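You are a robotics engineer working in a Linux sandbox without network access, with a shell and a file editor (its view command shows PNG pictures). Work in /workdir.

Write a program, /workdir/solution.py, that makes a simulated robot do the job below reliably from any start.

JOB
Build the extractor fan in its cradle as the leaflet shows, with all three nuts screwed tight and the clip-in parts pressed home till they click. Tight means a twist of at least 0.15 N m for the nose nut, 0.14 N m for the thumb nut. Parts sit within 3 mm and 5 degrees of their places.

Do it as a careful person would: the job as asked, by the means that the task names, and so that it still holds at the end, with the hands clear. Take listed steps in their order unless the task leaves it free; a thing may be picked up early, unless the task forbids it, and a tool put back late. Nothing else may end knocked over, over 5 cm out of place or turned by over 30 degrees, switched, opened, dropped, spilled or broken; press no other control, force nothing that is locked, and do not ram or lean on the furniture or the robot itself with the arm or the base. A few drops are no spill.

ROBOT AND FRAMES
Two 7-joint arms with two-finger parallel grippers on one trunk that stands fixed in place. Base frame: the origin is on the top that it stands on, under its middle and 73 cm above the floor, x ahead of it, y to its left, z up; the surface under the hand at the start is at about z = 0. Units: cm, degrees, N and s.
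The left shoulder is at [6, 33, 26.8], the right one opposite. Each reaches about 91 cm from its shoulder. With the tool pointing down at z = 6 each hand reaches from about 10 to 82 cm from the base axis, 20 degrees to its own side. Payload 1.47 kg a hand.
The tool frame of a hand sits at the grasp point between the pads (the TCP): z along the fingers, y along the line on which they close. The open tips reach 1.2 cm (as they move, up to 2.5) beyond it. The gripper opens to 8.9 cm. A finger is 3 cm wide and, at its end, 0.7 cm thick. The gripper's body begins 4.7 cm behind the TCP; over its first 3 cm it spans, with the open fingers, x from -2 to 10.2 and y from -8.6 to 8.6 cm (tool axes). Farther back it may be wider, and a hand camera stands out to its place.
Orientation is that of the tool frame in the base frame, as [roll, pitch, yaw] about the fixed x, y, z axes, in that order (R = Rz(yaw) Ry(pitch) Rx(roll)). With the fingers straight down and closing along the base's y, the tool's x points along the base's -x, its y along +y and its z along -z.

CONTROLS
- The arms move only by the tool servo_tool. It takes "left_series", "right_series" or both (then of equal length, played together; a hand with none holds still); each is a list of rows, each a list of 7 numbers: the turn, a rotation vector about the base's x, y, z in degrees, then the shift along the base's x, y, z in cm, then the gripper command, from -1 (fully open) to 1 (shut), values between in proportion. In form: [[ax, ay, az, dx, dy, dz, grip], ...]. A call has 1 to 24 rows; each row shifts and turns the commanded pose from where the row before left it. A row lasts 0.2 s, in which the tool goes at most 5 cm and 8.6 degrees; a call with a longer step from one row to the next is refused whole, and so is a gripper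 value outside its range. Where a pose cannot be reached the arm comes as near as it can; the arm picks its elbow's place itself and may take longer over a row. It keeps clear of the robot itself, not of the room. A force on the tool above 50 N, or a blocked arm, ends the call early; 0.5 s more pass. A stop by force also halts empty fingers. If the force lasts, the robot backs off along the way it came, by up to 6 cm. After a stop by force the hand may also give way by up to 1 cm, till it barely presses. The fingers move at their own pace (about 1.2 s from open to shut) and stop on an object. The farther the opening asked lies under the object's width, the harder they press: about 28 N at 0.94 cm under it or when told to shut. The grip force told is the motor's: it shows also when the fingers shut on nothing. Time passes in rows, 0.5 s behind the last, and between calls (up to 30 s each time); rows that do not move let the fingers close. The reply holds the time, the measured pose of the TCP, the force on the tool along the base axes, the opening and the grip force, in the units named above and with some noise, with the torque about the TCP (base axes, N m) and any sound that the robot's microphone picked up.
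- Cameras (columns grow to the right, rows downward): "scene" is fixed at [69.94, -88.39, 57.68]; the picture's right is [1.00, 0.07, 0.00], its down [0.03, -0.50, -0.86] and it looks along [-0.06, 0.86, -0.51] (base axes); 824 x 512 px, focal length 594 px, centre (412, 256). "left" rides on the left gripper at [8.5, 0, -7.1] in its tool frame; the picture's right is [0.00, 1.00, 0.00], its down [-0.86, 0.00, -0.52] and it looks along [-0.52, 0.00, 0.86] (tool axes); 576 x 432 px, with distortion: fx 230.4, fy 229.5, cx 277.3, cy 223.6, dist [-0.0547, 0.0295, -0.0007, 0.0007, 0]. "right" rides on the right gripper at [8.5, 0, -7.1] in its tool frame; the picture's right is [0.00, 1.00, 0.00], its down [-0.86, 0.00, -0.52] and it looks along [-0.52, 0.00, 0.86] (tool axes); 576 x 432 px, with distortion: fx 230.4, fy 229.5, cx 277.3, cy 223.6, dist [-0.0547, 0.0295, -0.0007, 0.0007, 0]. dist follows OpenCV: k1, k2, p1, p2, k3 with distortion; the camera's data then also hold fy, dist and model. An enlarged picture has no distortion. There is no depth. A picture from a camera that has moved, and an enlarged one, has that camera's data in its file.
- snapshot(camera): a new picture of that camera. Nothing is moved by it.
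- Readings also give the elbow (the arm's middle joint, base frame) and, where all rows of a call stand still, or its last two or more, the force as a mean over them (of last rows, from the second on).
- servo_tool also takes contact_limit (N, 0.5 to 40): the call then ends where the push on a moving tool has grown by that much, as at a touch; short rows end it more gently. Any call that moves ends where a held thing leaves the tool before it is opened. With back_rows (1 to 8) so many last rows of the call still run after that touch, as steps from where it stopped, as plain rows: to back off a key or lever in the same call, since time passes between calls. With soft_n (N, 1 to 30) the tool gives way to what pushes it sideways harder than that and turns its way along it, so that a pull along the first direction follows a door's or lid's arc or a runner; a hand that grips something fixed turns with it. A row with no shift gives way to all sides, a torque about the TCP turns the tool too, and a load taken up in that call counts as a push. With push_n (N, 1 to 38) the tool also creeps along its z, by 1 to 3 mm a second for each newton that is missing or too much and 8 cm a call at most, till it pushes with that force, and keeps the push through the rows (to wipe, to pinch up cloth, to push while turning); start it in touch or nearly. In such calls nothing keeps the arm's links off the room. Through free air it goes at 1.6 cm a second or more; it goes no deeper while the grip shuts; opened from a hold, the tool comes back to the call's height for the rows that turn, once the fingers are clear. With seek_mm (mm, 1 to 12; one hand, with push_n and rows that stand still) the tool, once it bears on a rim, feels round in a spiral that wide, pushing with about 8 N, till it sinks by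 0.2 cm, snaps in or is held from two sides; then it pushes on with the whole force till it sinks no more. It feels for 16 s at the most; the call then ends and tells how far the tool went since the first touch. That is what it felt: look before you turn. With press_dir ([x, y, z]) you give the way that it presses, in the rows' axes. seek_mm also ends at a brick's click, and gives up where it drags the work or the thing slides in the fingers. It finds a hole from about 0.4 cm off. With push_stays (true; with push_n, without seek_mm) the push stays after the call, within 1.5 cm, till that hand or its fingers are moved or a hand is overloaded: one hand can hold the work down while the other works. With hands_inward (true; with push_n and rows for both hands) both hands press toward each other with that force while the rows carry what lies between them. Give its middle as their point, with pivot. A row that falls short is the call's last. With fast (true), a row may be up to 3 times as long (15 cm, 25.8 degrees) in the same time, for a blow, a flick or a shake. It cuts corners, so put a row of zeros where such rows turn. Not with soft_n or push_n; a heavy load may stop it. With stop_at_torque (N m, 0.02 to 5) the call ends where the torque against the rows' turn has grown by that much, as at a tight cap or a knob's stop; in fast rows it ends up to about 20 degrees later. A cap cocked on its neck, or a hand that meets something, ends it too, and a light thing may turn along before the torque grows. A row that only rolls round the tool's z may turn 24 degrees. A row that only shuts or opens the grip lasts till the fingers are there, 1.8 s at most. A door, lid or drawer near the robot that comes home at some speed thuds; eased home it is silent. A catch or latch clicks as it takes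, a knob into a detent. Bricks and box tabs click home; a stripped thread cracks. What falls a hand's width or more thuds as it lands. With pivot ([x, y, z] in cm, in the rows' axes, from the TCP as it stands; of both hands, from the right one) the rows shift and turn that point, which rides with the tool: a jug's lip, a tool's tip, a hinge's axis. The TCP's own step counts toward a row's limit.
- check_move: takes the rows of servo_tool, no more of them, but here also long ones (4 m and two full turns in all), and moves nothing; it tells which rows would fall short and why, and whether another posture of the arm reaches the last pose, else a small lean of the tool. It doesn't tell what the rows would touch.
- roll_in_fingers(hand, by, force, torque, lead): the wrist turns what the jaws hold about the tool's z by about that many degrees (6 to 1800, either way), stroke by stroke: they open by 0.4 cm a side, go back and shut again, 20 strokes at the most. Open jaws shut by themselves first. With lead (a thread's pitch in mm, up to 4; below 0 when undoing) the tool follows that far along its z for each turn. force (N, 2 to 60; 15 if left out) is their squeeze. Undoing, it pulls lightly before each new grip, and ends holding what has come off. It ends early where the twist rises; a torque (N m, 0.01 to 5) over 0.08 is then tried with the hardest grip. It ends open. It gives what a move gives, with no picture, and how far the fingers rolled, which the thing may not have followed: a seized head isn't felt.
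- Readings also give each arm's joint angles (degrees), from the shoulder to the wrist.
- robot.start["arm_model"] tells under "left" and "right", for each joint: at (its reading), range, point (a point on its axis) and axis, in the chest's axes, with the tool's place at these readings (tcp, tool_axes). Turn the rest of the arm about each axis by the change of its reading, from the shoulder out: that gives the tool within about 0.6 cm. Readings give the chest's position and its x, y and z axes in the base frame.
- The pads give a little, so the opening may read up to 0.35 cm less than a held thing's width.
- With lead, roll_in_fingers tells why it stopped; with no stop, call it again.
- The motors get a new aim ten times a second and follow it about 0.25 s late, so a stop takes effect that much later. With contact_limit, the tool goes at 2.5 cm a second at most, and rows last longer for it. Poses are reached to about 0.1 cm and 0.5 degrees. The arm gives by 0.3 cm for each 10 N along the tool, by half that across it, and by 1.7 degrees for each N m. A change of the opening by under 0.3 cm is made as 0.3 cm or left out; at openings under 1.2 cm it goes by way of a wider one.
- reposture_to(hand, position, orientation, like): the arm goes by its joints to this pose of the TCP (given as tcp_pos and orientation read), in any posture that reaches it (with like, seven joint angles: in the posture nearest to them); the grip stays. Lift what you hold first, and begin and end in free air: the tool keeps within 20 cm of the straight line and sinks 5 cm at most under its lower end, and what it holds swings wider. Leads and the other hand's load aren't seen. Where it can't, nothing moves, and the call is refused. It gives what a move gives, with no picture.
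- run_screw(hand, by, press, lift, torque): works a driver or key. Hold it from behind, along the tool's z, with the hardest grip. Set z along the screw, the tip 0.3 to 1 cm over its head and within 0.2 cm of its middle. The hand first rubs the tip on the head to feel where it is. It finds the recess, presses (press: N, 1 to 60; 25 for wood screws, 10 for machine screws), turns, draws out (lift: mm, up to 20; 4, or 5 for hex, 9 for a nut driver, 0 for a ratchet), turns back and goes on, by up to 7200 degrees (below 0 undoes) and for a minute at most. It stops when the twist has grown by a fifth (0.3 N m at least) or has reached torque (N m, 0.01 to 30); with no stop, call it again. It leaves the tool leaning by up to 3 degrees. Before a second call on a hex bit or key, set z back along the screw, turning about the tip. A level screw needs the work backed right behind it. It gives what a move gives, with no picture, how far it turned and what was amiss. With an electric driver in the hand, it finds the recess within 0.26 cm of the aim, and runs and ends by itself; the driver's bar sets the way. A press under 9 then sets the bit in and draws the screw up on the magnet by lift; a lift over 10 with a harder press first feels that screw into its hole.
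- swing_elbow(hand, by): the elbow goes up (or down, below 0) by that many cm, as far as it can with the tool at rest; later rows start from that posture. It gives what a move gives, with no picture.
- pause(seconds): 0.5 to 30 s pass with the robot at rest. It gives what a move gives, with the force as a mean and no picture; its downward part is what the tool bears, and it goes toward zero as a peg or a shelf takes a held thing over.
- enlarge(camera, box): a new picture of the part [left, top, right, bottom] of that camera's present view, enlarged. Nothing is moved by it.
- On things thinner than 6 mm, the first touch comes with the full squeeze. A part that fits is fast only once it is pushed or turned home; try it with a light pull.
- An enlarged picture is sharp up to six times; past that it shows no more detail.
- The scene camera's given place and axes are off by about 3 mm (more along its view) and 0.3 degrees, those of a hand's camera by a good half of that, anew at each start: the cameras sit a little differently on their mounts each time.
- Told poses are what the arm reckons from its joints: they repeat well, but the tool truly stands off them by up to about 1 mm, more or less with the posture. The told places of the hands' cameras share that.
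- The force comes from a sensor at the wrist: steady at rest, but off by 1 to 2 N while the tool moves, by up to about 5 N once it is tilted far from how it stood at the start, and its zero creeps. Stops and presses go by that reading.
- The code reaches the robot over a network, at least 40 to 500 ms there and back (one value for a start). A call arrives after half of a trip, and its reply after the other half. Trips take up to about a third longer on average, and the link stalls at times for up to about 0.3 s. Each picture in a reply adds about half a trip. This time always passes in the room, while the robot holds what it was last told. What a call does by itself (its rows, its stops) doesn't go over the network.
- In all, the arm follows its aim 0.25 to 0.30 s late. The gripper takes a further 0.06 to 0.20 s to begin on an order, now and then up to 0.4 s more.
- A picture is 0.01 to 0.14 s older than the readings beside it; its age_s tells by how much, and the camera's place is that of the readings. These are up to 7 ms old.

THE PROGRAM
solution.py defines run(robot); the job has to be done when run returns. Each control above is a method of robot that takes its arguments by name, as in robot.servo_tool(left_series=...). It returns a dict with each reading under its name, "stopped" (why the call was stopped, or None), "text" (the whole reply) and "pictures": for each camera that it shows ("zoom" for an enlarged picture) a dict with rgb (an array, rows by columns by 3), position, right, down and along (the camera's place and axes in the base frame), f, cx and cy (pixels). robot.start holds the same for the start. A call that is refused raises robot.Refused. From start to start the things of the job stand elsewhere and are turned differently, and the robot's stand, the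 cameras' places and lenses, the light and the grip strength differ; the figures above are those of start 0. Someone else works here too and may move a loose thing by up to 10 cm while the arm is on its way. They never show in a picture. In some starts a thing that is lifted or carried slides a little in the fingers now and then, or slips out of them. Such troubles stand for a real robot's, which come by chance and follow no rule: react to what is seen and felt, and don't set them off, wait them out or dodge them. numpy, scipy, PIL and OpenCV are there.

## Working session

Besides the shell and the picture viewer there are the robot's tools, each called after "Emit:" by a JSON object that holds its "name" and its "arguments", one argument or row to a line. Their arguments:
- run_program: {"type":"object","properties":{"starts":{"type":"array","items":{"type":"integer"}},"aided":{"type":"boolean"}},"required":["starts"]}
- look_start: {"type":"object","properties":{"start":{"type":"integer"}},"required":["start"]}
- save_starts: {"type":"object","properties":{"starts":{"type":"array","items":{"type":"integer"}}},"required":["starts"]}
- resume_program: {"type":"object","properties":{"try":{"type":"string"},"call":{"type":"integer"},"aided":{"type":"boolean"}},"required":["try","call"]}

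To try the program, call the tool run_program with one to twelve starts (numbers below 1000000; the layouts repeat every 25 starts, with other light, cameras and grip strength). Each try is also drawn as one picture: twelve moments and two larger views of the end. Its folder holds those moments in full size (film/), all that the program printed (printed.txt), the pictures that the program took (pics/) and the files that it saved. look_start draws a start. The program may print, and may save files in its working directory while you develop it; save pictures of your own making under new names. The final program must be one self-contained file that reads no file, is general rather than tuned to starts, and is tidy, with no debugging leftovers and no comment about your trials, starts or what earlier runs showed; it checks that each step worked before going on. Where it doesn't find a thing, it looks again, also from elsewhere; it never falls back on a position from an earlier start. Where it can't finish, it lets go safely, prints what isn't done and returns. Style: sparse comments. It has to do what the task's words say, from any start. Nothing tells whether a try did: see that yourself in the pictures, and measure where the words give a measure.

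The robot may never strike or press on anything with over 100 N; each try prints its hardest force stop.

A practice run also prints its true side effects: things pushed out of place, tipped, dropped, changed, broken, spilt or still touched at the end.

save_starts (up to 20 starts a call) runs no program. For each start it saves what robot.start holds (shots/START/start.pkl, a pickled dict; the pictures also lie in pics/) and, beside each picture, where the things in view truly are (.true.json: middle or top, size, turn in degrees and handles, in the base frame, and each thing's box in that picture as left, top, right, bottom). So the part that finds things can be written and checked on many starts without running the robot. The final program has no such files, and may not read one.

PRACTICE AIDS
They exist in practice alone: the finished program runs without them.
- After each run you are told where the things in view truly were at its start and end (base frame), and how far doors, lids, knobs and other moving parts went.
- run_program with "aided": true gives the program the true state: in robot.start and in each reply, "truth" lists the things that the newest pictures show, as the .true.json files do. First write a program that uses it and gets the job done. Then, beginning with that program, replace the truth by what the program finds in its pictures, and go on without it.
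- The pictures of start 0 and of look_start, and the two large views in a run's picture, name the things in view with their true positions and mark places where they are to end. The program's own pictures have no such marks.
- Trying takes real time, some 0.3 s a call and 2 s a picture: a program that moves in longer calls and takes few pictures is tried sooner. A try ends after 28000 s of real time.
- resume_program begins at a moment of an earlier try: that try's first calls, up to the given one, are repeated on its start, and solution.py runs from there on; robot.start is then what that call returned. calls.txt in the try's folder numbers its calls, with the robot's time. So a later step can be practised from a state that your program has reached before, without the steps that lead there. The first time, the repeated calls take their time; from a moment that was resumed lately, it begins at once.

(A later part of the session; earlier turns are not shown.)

Emit:
{"name": "run_program", "arguments": {
  "starts": [25,26,27,28,29,30,31,32,33,34,35,36]
}}

```text
start 25: the program ran to its end; ended at 605 s after 340 calls; force stops 0; side effects: none; picture: runs/024_start25/film.png
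truly, at the start (base frame, cm): fan motor middle [67.7, 27.2, 4.9], turned 98.0 degrees; impeller middle [41.5, 14.4, 2.6], turned 9.0 degrees; front frame middle [47.3, -29.5, 3.4], turned 90.0 degrees; motor hood middle [52.5, 14.9, 2.2], turned 24.0 degrees; nose nut middle [69.0, 8.3, 2.2], turned 140.0 degrees; terminal block middle [39.1, -10.1, 2.0], turned 23.0 degrees; capacitor middle [35.6, -32.7, 0.9], turned 48.0 degrees; timer module middle [67.8, -13.0, 1.8], turned -31.0 degrees; wiring cover middle [64.6, -25.8, 3.0], turned -121.0 degrees; pilot lens middle [66.3, -40.5, 2.0], turned -75.0 degrees; thumb nut middle [63.3, 12.0, 2.1], turned 90.0 degrees; thumb nut middle [60.5, 17.4, 2.1], turned 105.0 degrees; grille slat middle [62.3, 27.5, 2.0], turned 90.0 degrees; grille slat middle [57.8, 27.5, 2.0], turned 90.0 degrees; grille slat middle [51.7, 30.3, 1.7], turned -96.0 degrees; grille slat middle [48.8, 27.5, 2.0], turned 90.0 degrees
truly, at the end (base frame, cm): fan motor middle [55.3, -7.5, 5.6], turned 1.0 degrees; impeller middle [55.3, -7.5, 6.9], turned -33.0 degrees; front frame middle [47.3, -29.5, 3.4], turned 90.0 degrees; motor hood middle [55.3, -7.5, 4.3], turned -90.0 degrees; nose nut middle [55.3, -7.5, 9.2], turned 97.0 degrees; terminal block middle [39.1, -10.1, 2.0], turned 23.0 degrees; capacitor middle [35.6, -32.7, 0.9], turned 48.0 degrees; timer module middle [44.7, -3.1, 8.6], turned 91.0 degrees; wiring cover middle [64.6, -25.8, 3.0], turned -121.0 degrees; pilot lens middle [66.3, -40.5, 2.0], turned -75.0 degrees; thumb nut middle [63.3, 12.0, 2.1], turned 90.0 degrees; thumb nut middle [60.5, 17.4, 2.1], turned 105.0 degrees; grille slat middle [62.3, 27.5, 2.0], turned 90.0 degrees; grille slat middle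 [57.8, 27.5, 2.0], turned 90.0 degrees; grille slat middle [51.7, 30.3, 1.7], turned -96.0 degrees; grille slat middle [48.8, 27.5, 2.0], turned 90.0 degrees
Stopped: no place to look from. Not fitted: capacitor, terminal block, wiring cover, front frame, thumb nut, thumb nut, pilot lens, slat, slat, slat, slat, slat

start 26: the program ran to its end; ended at 2039 s after 1250 calls; force stops 1, the hardest at 51 N; side effects: none; picture: runs/024_start26/film.png
truly, at the start (base frame, cm): fan motor middle [72.3, -6.0, 4.0], turned 29.0 degrees; impeller middle [35.5, 26.0, 2.2], turned 165.0 degrees; front frame middle [49.1, -31.8, 3.4], turned 87.0 degrees; motor hood middle [54.3, 14.2, 2.2], turned -11.0 degrees; nose nut middle [70.7, 15.5, 1.0], turned -64.0 degrees; terminal block middle [42.0, -44.0, 2.0], turned -72.0 degrees; capacitor middle [38.7, -17.6, 2.1], turned -86.0 degrees; timer module middle [55.8, -19.8, 1.8], turned -58.0 degrees; wiring cover middle [65.4, -40.1, 3.0], turned 66.0 degrees; pilot lens middle [36.3, -33.9, 0.8], turned -63.0 degrees; thumb nut middle [63.3, 12.0, 2.1], turned 90.0 degrees; thumb nut middle [63.3, 17.2, 2.1], turned 90.0 degrees; grille slat middle [62.3, 27.5, 2.0], turned 90.0 degrees; grille slat middle [56.0, 24.6, 1.7], turned 91.0 degrees; grille slat middle [53.3, 27.5, 2.0], turned 90.0 degrees; grille slat middle [48.8, 27.5, 2.0], turned 90.0 degrees
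truly, at the end (base frame, cm): impeller middle [55.4, -7.5, 6.9], turned 119.0 degrees; front frame middle [55.3, -7.6, 9.3], turned 90.0 degrees; motor hood middle [55.4, -7.6, 4.3], turned 179.0 degrees; nose nut middle [55.4, -7.6, 9.2], turned -112.0 degrees; wiring cover middle [44.8, -7.6, 8.9], turned -90.0 degrees; pilot lens middle [44.8, -7.6, 11.0], turned -33.0 degrees; thumb nut middle [62.4, -14.5, 12.4], turned 107.0 degrees; thumb nut middle [48.4, -0.7, 12.4], turned 49.0 degrees; grille slat middle [52.6, -8.0, 9.9], turned 76.0 degrees; grille slat middle [56.1, 24.6, 1.7], turned 91.0 degrees; grille slat middle [57.7, -7.8, 9.8], turned 63.0 degrees; grille slat middle [57.8, -7.6, 11.6], turned -90.0 degrees; grille slat middle [60.3, -7.6, 11.6], turned -90.0 degrees; small yellow t-shirt middle [24.3, -47.9, 2.8], its own corners (two of the hem, then the upper outer ends) [[30.6, -49.7, 0.2], [27.7, -41.0, 0.2], [24.7, -38.3, 0.1], [28.7, -56.1, 0.1]], the middle of its top edge [14.3, -45.8, 0.2], 20% lying open
Stopped: the slat has not clicked. Not fitted: slat, slat, slat

start 27: the program ran to its end; ended at 628 s after 401 calls; force stops 0; side effects: none; picture: runs/024_start27/film.png
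truly, at the start (base frame, cm): fan motor middle [72.3, 33.0, 4.1], turned 101.0 degrees; impeller middle [44.2, 9.7, 2.6], turned -160.0 degrees; front frame middle [49.5, -27.9, 3.4], turned -101.0 degrees; motor hood middle [54.8, 16.0, 2.2], turned 90.0 degrees; nose nut middle [53.4, 7.5, 2.2], turned -166.0 degrees; terminal block middle [70.1, -42.8, 1.6], turned 179.0 degrees; capacitor middle [57.9, -42.6, 2.1], turned -119.0 degrees; timer module middle [38.0, -43.7, 1.8], turned -99.0 degrees; wiring cover middle [67.6, -27.8, 3.0], turned -82.0 degrees; pilot lens middle [46.1, -41.2, 2.0], turned 58.0 degrees; thumb nut middle [63.4, 14.7, 2.1], turned -13.0 degrees; thumb nut middle [56.7, 21.3, 2.1], turned 84.0 degrees; grille slat middle [62.3, 27.5, 2.0], turned 90.0 degrees; grille slat middle [58.8, 30.7, 1.7], turned -94.0 degrees; grille slat middle [53.3, 27.5, 2.0], turned 90.0 degrees; grille slat middle [48.8, 27.5, 2.0], turned 90.0 degrees
truly, at the end (base frame, cm): fan motor middle [55.3, -7.5, 5.6], turned 1.0 degrees; impeller middle [55.3, -7.5, 6.9], turned 121.0 degrees; front frame middle [49.5, -27.9, 3.4], turned -101.0 degrees; motor hood middle [55.3, -7.5, 4.3], turned -90.0 degrees; nose nut middle [55.3, -7.5, 9.2], turned 156.0 degrees; terminal block middle [70.1, -42.8, 1.6], turned 180.0 degrees; capacitor middle [48.3, -45.4, 2.1], turned 112.0 degrees; timer module middle [44.7, -3.2, 8.6], turned -90.0 degrees; wiring cover middle [67.6, -27.8, 3.0], turned -82.0 degrees; pilot lens middle [46.1, -41.2, 2.0], turned 58.0 degrees; thumb nut middle [63.4, 14.7, 2.1], turned -13.0 degrees; thumb nut middle [56.7, 21.3, 2.1], turned 84.0 degrees; grille slat middle [62.3, 27.5, 2.0], turned 90.0 degrees; grille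 slat middle [58.8, 30.7, 1.7], turned -94.0 degrees; grille slat middle [53.3, 27.5, 2.0], turned 90.0 degrees; grille slat middle [48.8, 27.5, 2.0], turned 90.0 degrees
Stopped: no hand gets at the capacitor. Not fitted: capacitor, terminal block, wiring cover, front frame, thumb nut, thumb nut, pilot lens, slat, slat, slat, slat, slat

start 28: the program ran to its end; ended at 1436 s after 885 calls; force stops 0; side effects: none; picture: runs/024_start28/film.png
truly, at the start (base frame, cm): fan motor middle [68.5, 18.8, 4.9], turned -8.0 degrees; impeller middle [41.9, 14.1, 2.6], turned -16.0 degrees; front frame middle [47.6, -26.8, 3.4], turned 88.0 degrees; motor hood middle [54.8, 16.0, 2.2], turned 90.0 degrees; nose nut middle [68.7, 26.5, 2.2], turned -161.0 degrees; terminal block middle [42.5, -44.0, 2.0], turned 153.0 degrees; capacitor middle [35.2, -37.4, 0.9], turned 170.0 degrees; timer module middle [29.2, -34.8, 0.6], turned -113.0 degrees; wiring cover middle [62.3, -29.5, 3.0], turned 90.0 degrees; pilot lens middle [68.8, -31.3, 2.0], turned 142.0 degrees; thumb nut middle [63.3, 12.0, 2.1], turned 90.0 degrees; thumb nut middle [63.3, 17.2, 2.1], turned 90.0 degrees; grille slat middle [62.3, 27.5, 2.0], turned 90.0 degrees; grille slat middle [57.8, 27.5, 2.0], turned 90.0 degrees; grille slat middle [53.3, 27.5, 2.0], turned 90.0 degrees; grille slat middle [48.8, 27.5, 2.0], turned 90.0 degrees
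truly, at the end (base frame, cm): fan motor middle [55.4, -7.6, 5.6], turned -89.0 degrees; impeller middle [55.3, -7.6, 6.9], turned -85.0 degrees; front frame middle [55.4, -7.5, 9.3], turned -90.0 degrees; motor hood middle [55.4, -7.6, 4.3], turned 0.0 degrees; nose nut middle [55.4, -7.6, 9.2], turned 155.0 degrees; wiring cover middle [44.8, -7.5, 8.9], turned 90.0 degrees; pilot lens middle [44.8, -7.5, 11.0], turned 176.0 degrees; thumb nut middle [48.4, -0.7, 12.4], turned 47.0 degrees; thumb nut middle [62.3, -14.5, 12.4], turned 113.0 degrees; grille slat middle [62.3, 27.5, 2.0], turned 90.0 degrees; grille slat middle [53.4, -6.7, 9.9], turned -84.0 degrees; grille slat middle [55.4, -7.5, 11.6], turned -90.0 degrees; grille slat middle [57.9, -7.5, 11.6], turned -90.0 degrees; grille slat middle [60.4, -7.5, 11.6], turned -90.0 degrees; small yellow t-shirt middle [24.3, -47.9, 2.8], its own corners (two of the hem, then the upper outer ends) [[30.6, -49.7, 0.2], [27.7, -41.0, 0.2], [24.7, -38.3, 0.1], [28.7, -56.1, 0.1]], the middle of its top edge [14.3, -45.8, 0.2], 20% lying open
Stopped: no hand gets at the slat. Not fitted: slat, slat

start 29: the program ran to its end; ended at 794 s after 425 calls; force stops 0; side effects: xf cover on the floor; picture: runs/024_start29/film.png
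truly, at the start (base frame, cm): fan motor middle [49.8, 8.0, 4.9], turned 90.0 degrees; impeller middle [38.3, 13.5, 2.6], turned -8.0 degrees; front frame middle [42.3, -29.5, 3.4], turned 90.0 degrees; motor hood middle [48.5, 14.8, 2.2], turned -127.0 degrees; nose nut middle [62.5, 15.2, 2.2], turned -121.0 degrees; terminal block middle [39.1, -41.9, 2.0], turned 58.0 degrees; capacitor middle [62.3, -32.5, 2.1], turned 34.0 degrees; timer module middle [49.4, -43.4, 1.8], turned 41.0 degrees; wiring cover middle [57.3, -29.5, 3.0], turned 90.0 degrees; pilot lens middle [54.7, -43.5, 2.0], turned 89.0 degrees; thumb nut middle [58.3, 12.0, 2.1], turned 90.0 degrees; thumb nut middle [57.6, 16.6, 2.1], turned 113.0 degrees; grille slat middle [57.3, 27.5, 2.0], turned 90.0 degrees; grille slat middle [52.8, 27.5, 2.0], turned 90.0 degrees; grille slat middle [48.3, 27.5, 2.0], turned 90.0 degrees; grille slat middle [43.8, 27.5, 2.0], turned 90.0 degrees
truly, at the end (base frame, cm): fan motor middle [50.3, -7.5, 5.6], turned 1.0 degrees; impeller middle [50.3, -7.6, 6.9], turned -33.0 degrees; front frame middle [42.3, -29.5, 3.4], turned 90.0 degrees; motor hood middle [50.3, -7.5, 4.3], turned 90.0 degrees; nose nut middle [50.3, -7.5, 9.2], turned -163.0 degrees; terminal block middle [39.7, -12.1, 8.4], turned 90.0 degrees; capacitor middle [39.7, -7.5, 8.6], turned 111.0 degrees; timer module middle [39.7, -3.1, 8.6], turned -90.0 degrees; wiring cover middle [159.2, -1.2, -71.2], turned -93.0 degrees; pilot lens middle [54.7, -43.5, 2.0], turned 89.0 degrees; thumb nut middle [58.3, 12.0, 2.1], turned 90.0 degrees; thumb nut middle [57.6, 16.6, 2.1], turned 113.0 degrees; grille slat middle [57.3, 27.5, 2.0], turned 90.0 degrees; grille slat middle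 [52.8, 27.5, 2.0], turned 90.0 degrees; grille slat middle [48.3, 27.5, 2.0], turned 90.0 degrees; grille slat middle [43.8, 27.5, 2.0], turned 90.0 degrees
Stopped: no hand gets at the wiring cover. Not fitted: wiring cover, front frame, thumb nut, thumb nut, pilot lens, slat, slat, slat, slat, slat

start 30: the program ran to its end; ended at 620 s after 400 calls; force stops 0; side effects: none; picture: runs/024_start30/film.png
truly, at the start (base frame, cm): fan motor middle [72.2, 9.6, 4.0], turned -66.0 degrees; impeller middle [42.0, 11.5, 2.6], turned -73.0 degrees; front frame middle [47.3, -29.5, 3.4], turned 90.0 degrees; motor hood middle [54.8, 16.0, 2.2], turned 90.0 degrees; nose nut middle [69.1, 25.9, 2.2], turned -15.0 degrees; terminal block middle [39.3, -44.0, 2.0], turned 66.0 degrees; capacitor middle [67.4, -27.6, 2.1], turned 62.0 degrees; timer module middle [65.2, -44.0, 1.8], turned -42.0 degrees; wiring cover middle [62.3, -29.5, 3.0], turned 90.0 degrees; pilot lens middle [48.8, -40.3, 2.0], turned -4.0 degrees; thumb nut middle [63.3, 12.0, 2.1], turned 90.0 degrees; thumb nut middle [59.8, 17.1, 2.1], turned 7.0 degrees; grille slat middle [62.3, 27.5, 2.0], turned 90.0 degrees; grille slat middle [58.7, 31.3, 1.7], turned -88.0 degrees; grille slat middle [53.3, 27.5, 2.0], turned 90.0 degrees; grille slat middle [48.8, 27.5, 2.0], turned 90.0 degrees
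truly, at the end (base frame, cm): fan motor middle [55.3, -7.6, 5.6], turned -180.0 degrees; impeller middle [55.3, -7.5, 6.9], turned -42.0 degrees; front frame middle [47.3, -29.5, 3.4], turned 90.0 degrees; motor hood middle [55.3, -7.6, 4.3], turned -92.0 degrees; nose nut middle [55.3, -7.6, 9.2], turned -58.0 degrees; terminal block middle [39.3, -44.0, 2.0], turned 66.0 degrees; capacitor middle [56.3, -46.7, 2.1], turned 31.0 degrees; timer module middle [44.7, -3.2, 8.6], turned -90.0 degrees; wiring cover middle [61.8, -35.3, 3.0], turned 90.0 degrees; pilot lens middle [48.8, -40.3, 2.0], turned -4.0 degrees; thumb nut middle [63.3, 12.0, 2.1], turned 90.0 degrees; thumb nut middle [59.8, 17.1, 2.1], turned 7.0 degrees; grille slat middle [62.3, 27.5, 2.0], turned 90.0 degrees; grille slat middle [58.7, 31.3, 1.7], turned -88.0 degrees; grille slat middle [53.3, 27.5, 2.0], turned 90.0 degrees; grille slat middle [48.8, 27.5, 2.0], turned 90.0 degrees
Stopped: no hand gets at the capacitor. Not fitted: capacitor, terminal block, wiring cover, front frame, thumb nut, thumb nut, pilot lens, slat, slat, slat, slat, slat

start 31: the program ran to its end; ended at 657 s after 394 calls; force stops 0; side effects: none; picture: runs/024_start31/film.png
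truly, at the start (base frame, cm): fan motor middle [72.4, -3.5, 4.1], turned 107.0 degrees; impeller middle [43.3, 8.1, 2.6], turned 9.0 degrees; front frame middle [47.3, -29.5, 3.4], turned 90.0 degrees; motor hood middle [55.8, 16.5, 2.2], turned -76.0 degrees; nose nut middle [68.1, 25.8, 2.2], turned 153.0 degrees; terminal block middle [33.5, -34.7, 0.8], turned -170.0 degrees; capacitor middle [64.6, -43.7, 2.1], turned -37.0 degrees; timer module middle [69.1, -30.2, 1.8], turned 88.0 degrees; wiring cover middle [64.2, -31.8, 3.0], turned 93.0 degrees; pilot lens middle [54.5, -43.4, 2.0], turned -136.0 degrees; thumb nut middle [63.3, 12.0, 2.1], turned 90.0 degrees; thumb nut middle [63.3, 17.2, 2.1], turned 90.0 degrees; grille slat middle [62.3, 27.5, 2.0], turned 90.0 degrees; grille slat middle [57.8, 27.5, 2.0], turned 90.0 degrees; grille slat middle [53.3, 27.5, 2.0], turned 90.0 degrees; grille slat middle [48.8, 27.5, 2.0], turned 90.0 degrees
truly, at the end (base frame, cm): fan motor middle [55.3, -7.5, 5.6], turned 2.0 degrees; impeller middle [55.3, -7.4, 6.9], turned -30.0 degrees; front frame middle [47.3, -29.5, 3.4], turned 90.0 degrees; motor hood middle [55.3, -7.5, 4.3], turned 180.0 degrees; nose nut middle [55.3, -7.5, 9.2], turned 108.0 degrees; terminal block middle [33.5, -34.7, 0.8], turned -170.0 degrees; capacitor middle [45.3, -46.5, 2.1], turned -67.0 degrees; timer module middle [44.7, -3.1, 8.6], turned 90.0 degrees; wiring cover middle [64.2, -31.8, 3.0], turned 93.0 degrees; pilot lens middle [54.5, -43.4, 2.0], turned -136.0 degrees; thumb nut middle [63.3, 12.0, 2.1], turned 90.0 degrees; thumb nut middle [63.3, 17.2, 2.1], turned 90.0 degrees; grille slat middle [62.3, 27.5, 2.0], turned 90.0 degrees; grille slat middle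 [57.8, 27.5, 2.0], turned 90.0 degrees; grille slat middle [53.3, 27.5, 2.0], turned 90.0 degrees; grille slat middle [48.8, 27.5, 2.0], turned 90.0 degrees
Stopped: no hand gets at the capacitor. Not fitted: capacitor, terminal block, wiring cover, front frame, thumb nut, thumb nut, pilot lens, slat, slat, slat, slat, slat

start 32: the program ran to its end; ended at 658 s after 410 calls; force stops 0; side effects: none; picture: runs/024_start32/film.png
truly, at the start (base frame, cm): fan motor middle [54.8, 8.0, 4.9], turned 90.0 degrees; impeller middle [35.3, 22.4, 2.1], turned -22.0 degrees; front frame middle [47.3, -29.5, 3.4], turned 90.0 degrees; motor hood middle [54.8, 16.0, 2.2], turned 90.0 degrees; nose nut middle [68.7, 11.5, 2.2], turned 172.0 degrees; terminal block middle [38.8, -44.3, 2.0], turned 89.0 degrees; capacitor middle [52.0, -40.7, 2.1], turned 130.0 degrees; timer module middle [68.7, -19.3, 1.8], turned -176.0 degrees; wiring cover middle [60.8, -27.5, 3.0], turned 92.0 degrees; pilot lens middle [67.9, -28.2, 2.0], turned 58.0 degrees; thumb nut middle [47.3, 13.2, 2.1], turned -69.0 degrees; thumb nut middle [63.3, 17.2, 2.1], turned 90.0 degrees; grille slat middle [62.3, 27.5, 2.0], turned 90.0 degrees; grille slat middle [57.8, 27.5, 2.0], turned 90.0 degrees; grille slat middle [53.3, 27.5, 2.0], turned 90.0 degrees; grille slat middle [48.8, 27.5, 2.0], turned 90.0 degrees
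truly, at the end (base frame, cm): fan motor middle [55.3, -7.5, 5.6], turned 1.0 degrees; impeller middle [55.3, -7.5, 6.9], turned -85.0 degrees; front frame middle [47.3, -29.5, 3.4], turned 90.0 degrees; motor hood middle [55.3, -7.5, 4.3], turned 1.0 degrees; nose nut middle [55.3, -7.5, 9.2], turned 124.0 degrees; terminal block middle [38.8, -44.3, 2.0], turned 89.0 degrees; capacitor middle [48.1, -46.5, 2.1], turned 148.0 degrees; timer module middle [44.8, -3.1, 8.6], turned -90.0 degrees; wiring cover middle [60.8, -27.5, 3.0], turned 92.0 degrees; pilot lens middle [67.9, -28.2, 2.0], turned 58.0 degrees; thumb nut middle [47.3, 13.2, 2.1], turned -69.0 degrees; thumb nut middle [63.3, 17.2, 2.1], turned 90.0 degrees; grille slat middle [62.3, 27.5, 2.0], turned 90.0 degrees; grille slat middle [57.8, 27.5, 2.0], turned 90.0 degrees; grille slat middle [53.3, 27.5, 2.0], turned 90.0 degrees; grille slat middle [48.8, 27.5, 2.0], turned 90.0 degrees
Stopped: no hand gets at the capacitor. Not fitted: capacitor, terminal block, wiring cover, front frame, thumb nut, thumb nut, pilot lens, slat, slat, slat, slat, slat

start 33: the program ran to its end; ended at 1626 s after 899 calls; force stops 0; side effects: none; picture: runs/024_start33/film.png
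truly, at the start (base frame, cm): fan motor middle [68.1, 20.5, 4.9], turned -175.0 degrees; impeller middle [36.3, 26.9, 2.4], turned 92.0 degrees; front frame middle [47.3, -29.5, 3.4], turned 90.0 degrees; motor hood middle [52.3, 15.9, 2.2], turned -1.0 degrees; nose nut middle [65.2, 7.1, 2.2], turned 45.0 degrees; terminal block middle [61.1, -43.9, 2.0], turned 154.0 degrees; capacitor middle [68.1, -35.4, 2.1], turned 137.0 degrees; timer module middle [67.7, -27.3, 1.8], turned 1.0 degrees; wiring cover middle [62.3, -29.5, 3.0], turned 90.0 degrees; pilot lens middle [68.3, -14.9, 2.0], turned 91.0 degrees; thumb nut middle [44.9, 12.1, 2.1], turned 118.0 degrees; thumb nut middle [59.5, 15.2, 2.1], turned -166.0 degrees; grille slat middle [62.3, 27.5, 2.0], turned 90.0 degrees; grille slat middle [57.8, 27.5, 2.0], turned 90.0 degrees; grille slat middle [53.3, 27.5, 2.0], turned 90.0 degrees; grille slat middle [48.8, 27.5, 2.0], turned 90.0 degrees
truly, at the end (base frame, cm): fan motor middle [55.3, -7.6, 5.6], turned -179.0 degrees; impeller middle [55.2, -7.6, 6.9], turned 17.0 degrees; front frame middle [55.3, -7.6, 9.3], turned -90.0 degrees; motor hood middle [55.3, -7.6, 4.3], turned -180.0 degrees; nose nut middle [55.3, -7.6, 9.2], turned -24.0 degrees; capacitor middle [44.7, -7.6, 8.6], turned 53.0 degrees; timer module middle [44.7, -3.2, 8.6], turned -90.0 degrees; wiring cover middle [44.7, -7.6, 8.9], turned 90.0 degrees; pilot lens middle [44.7, -7.6, 11.0], turned 118.0 degrees; thumb nut middle [48.3, -0.7, 12.4], turned 76.0 degrees; thumb nut middle [62.3, -14.5, 12.4], turned -145.0 degrees; grille slat middle [50.3, -7.6, 11.6], turned -90.0 degrees; grille slat middle [52.8, -7.6, 11.6], turned -91.0 degrees; grille slat middle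 [55.3, -7.6, 11.6], turned -90.0 degrees; grille slat middle [57.8, -7.6, 11.6], turned -90.0 degrees; grille slat middle [60.3, -7.6, 11.6], turned -90.0 degrees

start 34: the program ran to its end; ended at 637 s after 398 calls; force stops 0; side effects: none; picture: runs/024_start34/film.png
truly, at the start (base frame, cm): fan motor middle [71.6, -0.4, 4.3], turned 49.0 degrees; impeller middle [43.8, 11.5, 2.6], turned 90.0 degrees; front frame middle [47.3, -29.5, 3.4], turned 90.0 degrees; motor hood middle [58.2, 13.0, 2.2], turned 84.0 degrees; nose nut middle [60.1, 6.5, 2.2], turned -66.0 degrees; terminal block middle [52.6, -40.2, 2.0], turned -150.0 degrees; capacitor middle [47.3, -40.4, 2.1], turned 81.0 degrees; timer module middle [44.3, -41.0, 1.8], turned 85.0 degrees; wiring cover middle [66.8, -30.1, 3.0], turned 84.0 degrees; pilot lens middle [58.6, -33.7, 2.0], turned -133.0 degrees; thumb nut middle [63.3, 12.0, 2.1], turned 90.0 degrees; thumb nut middle [52.8, 14.4, 2.1], turned -101.0 degrees; grille slat middle [62.3, 27.5, 2.0], turned 90.0 degrees; grille slat middle [57.8, 27.5, 2.0], turned 90.0 degrees; grille slat middle [53.3, 27.5, 2.0], turned 90.0 degrees; grille slat middle [48.8, 27.5, 2.0], turned 90.0 degrees
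truly, at the end (base frame, cm): fan motor middle [55.3, -7.5, 5.6], turned -179.0 degrees; impeller middle [55.4, -7.6, 6.9], turned 18.0 degrees; front frame middle [47.4, -29.5, 3.4], turned 90.0 degrees; motor hood middle [55.3, -7.5, 4.3], turned -91.0 degrees; nose nut middle [55.3, -7.5, 9.2], turned -164.0 degrees; terminal block middle [52.7, -40.1, 2.0], turned -150.0 degrees; capacitor middle [60.5, -46.7, 2.1], turned -144.0 degrees; timer module middle [44.7, -3.2, 8.6], turned -90.0 degrees; wiring cover middle [66.9, -30.1, 3.0], turned 84.0 degrees; pilot lens middle [58.7, -33.7, 2.0], turned -133.0 degrees; thumb nut middle [63.3, 12.0, 2.1], turned 90.0 degrees; thumb nut middle [52.8, 14.4, 2.1], turned -101.0 degrees; grille slat middle [62.3, 27.5, 2.0], turned 90.0 degrees; grille slat middle [57.8, 27.5, 2.0], turned 90.0 degrees; grille slat middle [53.3, 27.5, 2.0], turned 90.0 degrees; grille slat middle [48.8, 27.5, 2.0], turned 90.0 degrees
Stopped: no hand gets at the capacitor. Not fitted: capacitor, terminal block, wiring cover, front frame, thumb nut, thumb nut, pilot lens, slat, slat, slat, slat, slat

start 35: the program ran to its end; ended at 1473 s after 934 calls; force stops 0; side effects: none; picture: runs/024_start35/film.png
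truly, at the start (base frame, cm): fan motor middle [62.8, 7.2, 4.9], turned -154.0 degrees; impeller middle [30.4, 25.9, 2.2], turned -31.0 degrees; front frame middle [42.9, -30.2, 3.4], turned 0.0 degrees; motor hood middle [44.8, 8.3, 2.2], turned 134.0 degrees; nose nut middle [62.0, 15.9, 2.2], turned -87.0 degrees; terminal block middle [47.8, -44.9, 2.0], turned 107.0 degrees; capacitor middle [41.0, -46.8, 2.1], turned -60.0 degrees; timer module middle [35.5, -45.6, 1.8], turned -69.0 degrees; wiring cover middle [61.2, -37.3, 3.0], turned -88.0 degrees; pilot lens middle [51.5, -44.6, 2.0], turned 88.0 degrees; thumb nut middle [39.3, 11.6, 2.1], turned 178.0 degrees; thumb nut middle [52.5, 7.9, 2.1], turned -87.0 degrees; grille slat middle [57.3, 22.5, 2.0], turned 90.0 degrees; grille slat middle [52.8, 22.5, 2.0], turned 90.0 degrees; grille slat middle [48.3, 22.5, 2.0], turned 90.0 degrees; grille slat middle [43.8, 22.5, 2.0], turned 90.0 degrees
truly, at the end (base frame, cm): fan motor middle [50.5, -12.6, 5.6], turned 1.0 degrees; impeller middle [50.4, -12.6, 6.9], turned -116.0 degrees; front frame middle [50.5, -12.5, 9.3], turned 90.0 degrees; motor hood middle [50.5, -12.6, 4.3], turned 0.0 degrees; nose nut middle [50.5, -12.6, 9.2], turned -165.0 degrees; terminal block middle [39.9, -17.2, 8.4], turned -90.0 degrees; wiring cover middle [39.9, -12.6, 8.9], turned -90.0 degrees; pilot lens middle [39.9, -12.6, 11.0], turned 118.0 degrees; thumb nut middle [43.5, -5.7, 12.4], turned 107.0 degrees; thumb nut middle [57.5, -19.5, 12.4], turned -99.0 degrees; grille slat middle [45.5, -12.5, 11.6], turned -90.0 degrees; grille slat middle [48.0, -12.5, 11.6], turned -90.0 degrees; grille slat middle [50.5, -12.5, 11.6], turned -90.0 degrees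; grille slat middle [53.0, -12.5, 11.6], turned -90.0 degrees; grille slat middle [55.5, -12.5, 11.6], turned -90.0 degrees; small yellow t-shirt middle [19.3, -52.9, 2.8], its own corners (two of the hem, then the upper outer ends) [[25.6, -54.7, 0.2], [22.7, -46.0, 0.2], [19.7, -43.3, 0.1], [23.7, -61.1, 0.1]], the middle of its top edge [9.3, -50.8, 0.2], 20% lying open

start 36: the program ran to its end; ended at 662 s after 419 calls; force stops 0; side effects: none; picture: runs/024_start36/film.png
truly, at the start (base frame, cm): fan motor middle [72.3, 21.8, 4.1], turned -14.0 degrees; impeller middle [43.8, 11.5, 2.6], turned 90.0 degrees; front frame middle [47.3, -29.5, 3.4], turned 90.0 degrees; motor hood middle [57.8, 16.5, 2.2], turned -141.0 degrees; nose nut middle [70.5, 0.3, 1.6], turned -33.0 degrees; terminal block middle [38.9, -44.6, 2.0], turned 142.0 degrees; capacitor middle [34.1, -34.3, 0.9], turned -3.0 degrees; timer module middle [69.9, -39.7, 1.5], turned -128.0 degrees; wiring cover middle [68.3, -25.9, 3.0], turned -65.0 degrees; pilot lens middle [59.0, -42.6, 2.0], turned 119.0 degrees; thumb nut middle [63.3, 12.0, 2.1], turned 90.0 degrees; thumb nut middle [63.3, 17.2, 2.1], turned 90.0 degrees; grille slat middle [62.3, 27.5, 2.0], turned 90.0 degrees; grille slat middle [57.8, 27.5, 2.0], turned 90.0 degrees; grille slat middle [53.5, 30.5, 1.7], turned 90.0 degrees; grille slat middle [48.8, 27.5, 2.0], turned 90.0 degrees
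truly, at the end (base frame, cm): fan motor middle [55.3, -7.5, 5.6], turned -179.0 degrees; impeller middle [55.2, -7.5, 6.9], turned 18.0 degrees; front frame middle [47.3, -29.5, 3.4], turned 90.0 degrees; motor hood middle [55.3, -7.5, 4.3], turned 90.0 degrees; nose nut middle [55.3, -7.5, 9.2], turned -74.0 degrees; terminal block middle [38.9, -44.5, 2.0], turned 142.0 degrees; capacitor middle [49.4, -46.6, 2.1], turned -56.0 degrees; timer module middle [44.8, -3.1, 8.6], turned -90.0 degrees; wiring cover middle [68.3, -25.9, 3.0], turned -65.0 degrees; pilot lens middle [59.0, -42.6, 2.0], turned 119.0 degrees; thumb nut middle [63.3, 12.0, 2.1], turned 90.0 degrees; thumb nut middle [63.3, 17.2, 2.1], turned 90.0 degrees; grille slat middle [62.3, 27.5, 2.0], turned 90.0 degrees; grille slat middle [57.8, 27.5, 2.0], turned 90.0 degrees; grille slat middle [53.5, 30.5, 1.7], turned 90.0 degrees; grille slat middle [48.8, 27.5, 2.0], turned 90.0 degrees
Stopped: no hand gets at the capacitor. Not fitted: capacitor, terminal block, wiring cover, front frame, thumb nut, thumb nut, pilot lens, slat, slat, slat, slat, slat
```

```bash
cd /workdir; pkill -f 'sleep 120'; sort -k4 -n /tmp/mem.log | tail -1; sort -k9 -n /tmp/mem.log | tail -1; for s in 27 30; do sed -n '/== step 5/,$p' runs/024_start$s/log.txt | cut -c1-160 | head -24; echo; done; sed -n '/== step 5/,$p' runs/024_start25/log.txt | cut -c1-160 | head
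```

```text
03:31:55 Mem: 3984 1575 2320 13 319 2408 0.06
03:15:55 Mem: 3984 1569 2157 13 484 2415 10.49
== step 5 capacitor call 334 t=532
  confirm capacitor 0.89 [ 56.85 -41.91   2.11] [90.   0.  59.8] [-0.    0.04 -0.01]
  top 2
t=540 capacitor right slack 0.6 lean 35 -> [ 53.24 -45.48   1.19] [  0.    0.  149.8]
  confirm capacitor 0.91 [ 56.76 -41.92   2.09] [90.   0.  60.7] [-0.09 -0.01 -0.03]
  top 1
  took capacitor right 0.0 1.8
TROUBLE the capacitor is not between the jaws
found capacitor 0.86 [ 64.01 -39.67   2.12] [ 90.   -0.  172.2]
  confirm capacitor 0.93 [ 64.02 -39.65   2.17] [ 90.   -0.  171.9] [0.01 0.02 0.05]
  top 1
t=569 capacitor right slack 0.6 lean 0 -> [ 47.08 -45.93   2.1 ] [ 90.   -0.  111.9]
  confirm capacitor 0.83 [ 64.01 -39.65   2.09] [ 90.   -0.  172.1] [-0.01  0.   -0.08]
  top 0
  took capacitor right 2.52 2.5
  hold 0.81 [ 0.03  0.07 -0.  ] [-0.1 -0.   0.2] | slid 0.84 [-0.    0.11  0.03] [-0.6  0.4  0.3]
  down [ 0.02  0.03 -0.  ]
  confirm capacitor 0.86 [ 47.08 -45.85   2.09] [ 90.   -0.  111.4] [-0.01  0.05 -0.  ]
  top 0
t=592 capacitor right slack 0.6 lean 35 -> [ 53.24 -46.48   1.19] [  0.    0.  141.4]
  confirm capacitor 0.86 [ 46.64 -46.09   1.9 ] [ 90.9  -0.  111.5] [-0.45 -0.24 -0.19]
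  top 0
t=596 capacitor right slack 0.6 lean 0 -> [ 47.07 -45.93   2.1 ] [ 90.   -0.  111.5]
  confirm capacitor 0.49 [ 46.36 -46.18   1.01] [ 95.   -0.  111.4] [-0.28 -0.09 -0.89]

== step 5 capacitor call 359 t=558
  confirm capacitor 0.93 [ 66.32 -26.97   2.12] [90.   0.  61.3] [0.04 0.13 0.06]
  top 2
t=564 capacitor right slack 0.6 lean 0 -> [ 55.54 -45.48   2.09] [90.   0.  31.3]
  confirm capacitor 0.93 [ 66.32 -26.95   2.09] [90.   0.  61.2] [-0.    0.02 -0.03]
  top 1
  took capacitor right 1.76 1.8
  hold 0.86 [0.12 0.02 0.  ] [-0.  0.  0.] | slid 0.92 [-0.    0.01  0.14] [-0.1  0.   0.2]
  down [ 0.02 -0.09  0.02]
  confirm capacitor 0.9 [ 55.59 -45.63   2.09] [90.   0.1 31.1] [ 0.02 -0.05 -0.  ]
  top 1
t=587 capacitor right slack 0.6 lean 35 -> [ 56.19 -46.55   1.19] [  0.   0. 121.]
  confirm capacitor 0.84 [ 55.29 -45.19   1.85] [90.9  0.1 31.3] [-0.3   0.44 -0.24]
  top 1
t=592 capacitor right slack 0.6 lean 0 -> [ 55.54 -45.48   2.09] [90.   0.1 31.3]
  confirm capacitor 0.41 [ 55.12 -45.01   1.15] [97.1  0.1 32.1] [-0.17  0.18 -0.7 ]
TROUBLE the capacitor is not where it was
found capacitor 0.88 [ 55.54 -45.65   2.08] [90.   0.  31.1]
  confirm capacitor 0.94 [ 55.58 -45.63   2.12] [90.  0. 31.] [0.04 0.02 0.03]
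  top 2
t=604 capacitor right slack 0.6 lean 35 -> [ 56.19 -46.55   1.19] [  0.   0. 121.]
  confirm capacitor 0.86 [ 55.33 -45.25   1.87] [90.8  0.  31.3] [-0.25  0.38 -0.24]
  top 1
t=609 capacitor right slack 0.6 lean 0 -> [ 55.54 -45.48   2.09] [90.   0.  31.3]

== step 5 capacitor call 326 t=589
TROUBLE no place to look from
TROUBLE no place to look from
TROUBLE no place to look from
TROUBLE no place to look from
TROUBLE no place to look from
TROUBLE no place to look from
```

```bash
cd /workdir && sed -n '/== step 7/,$p' runs/024_start29/log.txt | cut -c1-200 | head -20; echo; sed -n '/== step 12/,/== step 14/p' runs/024_start28/log.txt | cut -c1-170 | head -40
```

```text
== step 7 wiring cover call 404 t=748
t=748 wiring cover right slack 0.6 lean 0 -> None
  confirm wiring cover 0.94 [ 57.27 -29.59   1.21] [-0.   0.  -0.1] [ 0.03 -0.01 -0.01]
  took wiring cover right 4.64 4.7
    stopped: servo_tool stopped in row 4 (right hand): the held thing left the tool; the commanded pose is now the measured one
    ['heard: thud']
TROUBLE the right arm was stopped on its way
    ['heard: thud, thud']
found wiring cover 0.58 [26.73 10.64  0.07] [ 0.7 -3.3 28.5]
TROUBLE no hand gets at the wiring cover
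TROUBLE no hand gets at the wiring cover
TROUBLE no hand gets at the wiring cover
TROUBLE no hand gets at the wiring cover
TROUBLE no hand gets at the wiring cover

== step 12 slat call 726 t=1150
t=1150 slat left slack 0.6 lean 0 -> None
  confirm slat 0.94 [44.39 27.49  1.2 ] [ 0.  -0.  -0.1] [0.06 0.02 0.02]
  took slat left 0.94 0.9
  hold 0.77 [-0.03 -0.03  0.  ] [ 0.   0.1 -0.1] | slid 0.75 [-0.   -0.02 -0.04] [0.  0.3 0.1]
  base 0.87 [ 0.04 -0.01  0.02] [-0.04 -0.01  0.04]
  lowered 0.15 of 0.7 [-0.01  0.  ]
    ['heard: snap']
  pushed 26 [60.27 -7.52 14.18] [ 0.9 -0.3  0.2]
  verify 0.86 [ 0.01  0.   -0.03] [-0.   0.6 -0.1]
== step 13 slat call 748 t=1187
t=1187 slat left slack 0.6 lean 0 -> None
  confirm slat 0.94 [48.87 27.47  1.2 ] [ 0.   0.  -0.1] [0.05 0.01 0.02]
  took slat left 0.94 0.9
  hold 0.79 [-0.06 -0.04 -0.  ] [ 0.   0.  -0.2] | slid 0.82 [-0.   -0.04 -0.15] [ 0.   0.9 -0.2]
  base 0.89 [ 0.05 -0.01  0.01] [-0.06 -0.07  0.02]
  lowered 0.5 of 0.7 [-0.01 -0.  ]
    ['heard: snap']
  pushed 26 [57.81 -7.52 14.1 ] [-8.9  6.9 20.6]
  verify 0.89 [ 0.01 -0.   -0.04] [0.  0.7 0. ]
== step 14 slat call 769 t=1220
```

```bash
cd /workdir && sed -n '/== step 15/,$p' runs/024_start28/log.txt | cut -c1-170 | head -22; echo; sed -n '/== step 14/,$p' runs/024_start26/log.txt | cut -c1-150 | grep -v '^  confirm\|^  base' | head -50; sed -n '404,425p' runs/024_start29/calls.txt | tr '\n' ';'; ls runs/024_start29/pics | tail -12 | tr '\n' ' '
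```

```text
== step 15 slat call 798 t=1267
  confirm slat 0.76 [57.86 29.07  1.16] [ 0.  0. -0.] [-0.15  0.   -0.05]
t=1272 slat left slack 0.6 lean 0 -> None
  confirm slat 0.84 [57.87 28.96  1.2 ] [-0. -0. -0.] [ 0.01 -0.11  0.03]
  took slat left 0.94 0.9
  hold 0.77 [-0.05 -0.01 -0.  ] [-0. -0. -0.] | slid 0.74 [-0.   -0.01  0.14] [-0.  -1.5 -0. ]
  base 0.9 [ 0.08 -0.05  0.03] [-0.   -0.16  0.03]
  lowered 0.66 of 0.7 [-0.02 -0.04]
  pushed 10 [52.88 -7.73 14.35] [-0.5  0.1  8.1]
  firmer 0.23 [ 0.04 -0.11]
  pushed 26 [52.87 -7.67 12.43] [0.1 1.3 7.9]
  verify 0.68 [-0.   -0.   -0.09] [-0.4  0.1  0.6]
  pressed [ 0.15 -0.08 -1.35] [-1.6  2.2 12.5] None
  verify 0.77 [-0.02 -0.03 -0.26] [ 2.  -0.9  0.3]
  pressed [ 0.15 -0.11 -1.39] [-1.3  1.9 11.4] None
  verify 0.75 [-0.05 -0.02 -0.22] [ 2.  -1.5 -0. ]
  pressed [ 0.04  0.13 -2.27] [0.2 0.3 0.1] None
  verify 0.74 [-0.03  0.    0.08] [-0.2 -1.   0.1]
  pressed [ 0.46 -0.31  0.29] [-4.4  2.9 30.7] None
TROUBLE the slat has not clicked
t=1360 slat right slack 0.6 lean 0 -> None
  confirm slat 0.3 [52.84 -7.3  10.83] [ -6.   -2.7 179.8] [-0.01  0.26  0.02]

== step 14 slat call 1010 t=1622
t=1622 slat left slack 0.3 lean 0 -> None
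  took slat left 0.0 0.9
TROUBLE the slat is not between the jaws
found slat 0.83 [48.37 25.46  1.19] [0.  0.  0.9]
t=1642 slat left slack 0.6 lean 0 -> None
  took slat left 0.92 0.9
  hold 0.85 [0.08 0.01 0.  ] [ 0.   0.  -0.3] | slid 0.79 [-0.    0.02  0.36] [ 0.   0.1 -0.2]
  lowered 0.65 of 0.7 [0.1 0. ]
  pushed 10 [55.42 -7.52 14.78] [ 0.2 -0.8 -0.1]
  firmer 0.6 [ 0.12 -0.05]
  hold 0.84 [0.05 0.   0.  ] [ 0.   0.1 -0. ] | slid 0.82 [-0.    0.01  0.36] [ 0.   1.6 -0.1]
  lowered 0.69 of 0.7 [0.01 0.04]
  pushed 10 [55.31 -7.5  14.41] [-1.4 -0.7  7.5]
  firmer 0.29 [ 0.01 -0.05]
  pushed 26 [55.33 -7.48 14.4 ] [ 0.5 -0.9 -0.6]
  verify 0.88 [ 0.01 -0.02 -0.13] [ 0.8 -0.6  0.3]
  pressed [ 0.16 -0.1   0.36] [-10.7   9.1  34.2] None
  verify 0.82 [ 0.   -0.02 -0.1 ] [1.1 0.1 0.1]
  pressed [ 0.13 -0.08  0.34] [-10.7   9.8  34.9] None
  verify 0.81 [ 0.01 -0.02 -0.09] [1.  0.5 0.2]
  pressed [ 0.16 -0.09  0.13] [-10.    8.9  32.8] None
  verify 0.82 [0.01 0.01 0.28] [-1.4  0.5  0.4]
  pressed [ 0.16 -0.05  0.6 ] [-12.    7.7  34.1] None
TROUBLE the slat has not clicked
t=1738 slat right slack 0.6 lean 0 -> None
  took slat right 0.92 0.9
  hold 0.82 [0.12 0.08 0.  ] [-0.  -0.   0.1] | slid 0.72 [0.   0.09 0.51] [-0.   0.6  0.1]
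  lowered 0.23 of 0.7 [ 0.05 -0.04]
  pushed 26 [55.39 -7.67 13.35] [-5.6 -1.6 15.3]
  verify 0.86 [ 0.09 -0.    0.02] [-0.9  0.8 -0.2]
  pressed [ 0.16  0.07 -0.23] [-13.7  -5.8  34. ] None
  verify 0.8 [ 0.11  0.01 -0.01] [-0.7  1.3 -0.4]
  pressed [ 0.15 -0.01 -0.2 ] [-15.2  -6.5  35.2] None
  verify 0.68 [ 0.11  0.02 -0.2 ] [-1.6  2.3  0.4]
  pressed [ 0.06  0.28 -1.75] [-1.2  4.   8.2] None
  verify 0.59 [ 0.09 -0.    0.07] [0.6 4.1 0.6]
  pressed [0.55 0.08 0.61] [-6.2 -3.7 35.2] None
TROUBLE the slat has not clicked
t=1828 slat right slack 0.3 lean 0 -> None
TROUBLE the jaws met something on their way to the slat
found slat 0.78 [65.08 -7.25  1.2 ] [-0.   0.  -0.5]
t=1841 slat left slack 0.6 lean 0 -> None
  took slat left 0.92 0.9
  hold 0.84 [ 0.09  0.09 -0.  ] [-0.  -0.  -0.1] | slid 0.84 [0.   0.1  0.17] [-0.  -1.1 -0.1]
  lowered 0.79 of 0.7 [-0.05 -0.01]
  pushed 10 [55.37 -7.49 14.82] [ 0.1 -1.2  0.6]
  firmer 0.72 [-0.06 -0.04]
  hold 0.84 [ 0.11 -0.07  0.  ] [ 0.   0.  -0.1] | slid 0.75 [ 0.   -0.03  0.69] [ 0.1  0.1 -0.1]
  lowered 0.64 of 0.7 [-0.07 -0.07]
404 748.6 s enlarge;405 750.6 s servo_tool;406 754.1 s reposture_to;407 756.0 s reposture_to;408 756.4 s enlarge;409 759.2 s servo_tool;410 761.2 s servo_tool;411 763.5 s servo_tool;412 765.9 s servo_tool;413 767.6 s servo_tool;414 768.7 s servo_tool;415 770.7 s servo_tool;416 772.6 s servo_tool;417 776.0 s reposture_to;418 776.3 s enlarge;419 778.7 s reposture_to;420 779.0 s enlarge;421 783.1 s reposture_to;422 783.5 s enlarge;423 786.6 s reposture_to;424 787.0 s enlarge;425 793.8 s reposture_to;451_zoom.json 451_zoom.png 455_zoom.json 455_zoom.png 465_zoom.json 465_zoom.png 467_zoom.json 467_zoom.png 469_zoom.json 469_zoom.png 471_zoom.json 471_zoom.png 
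```

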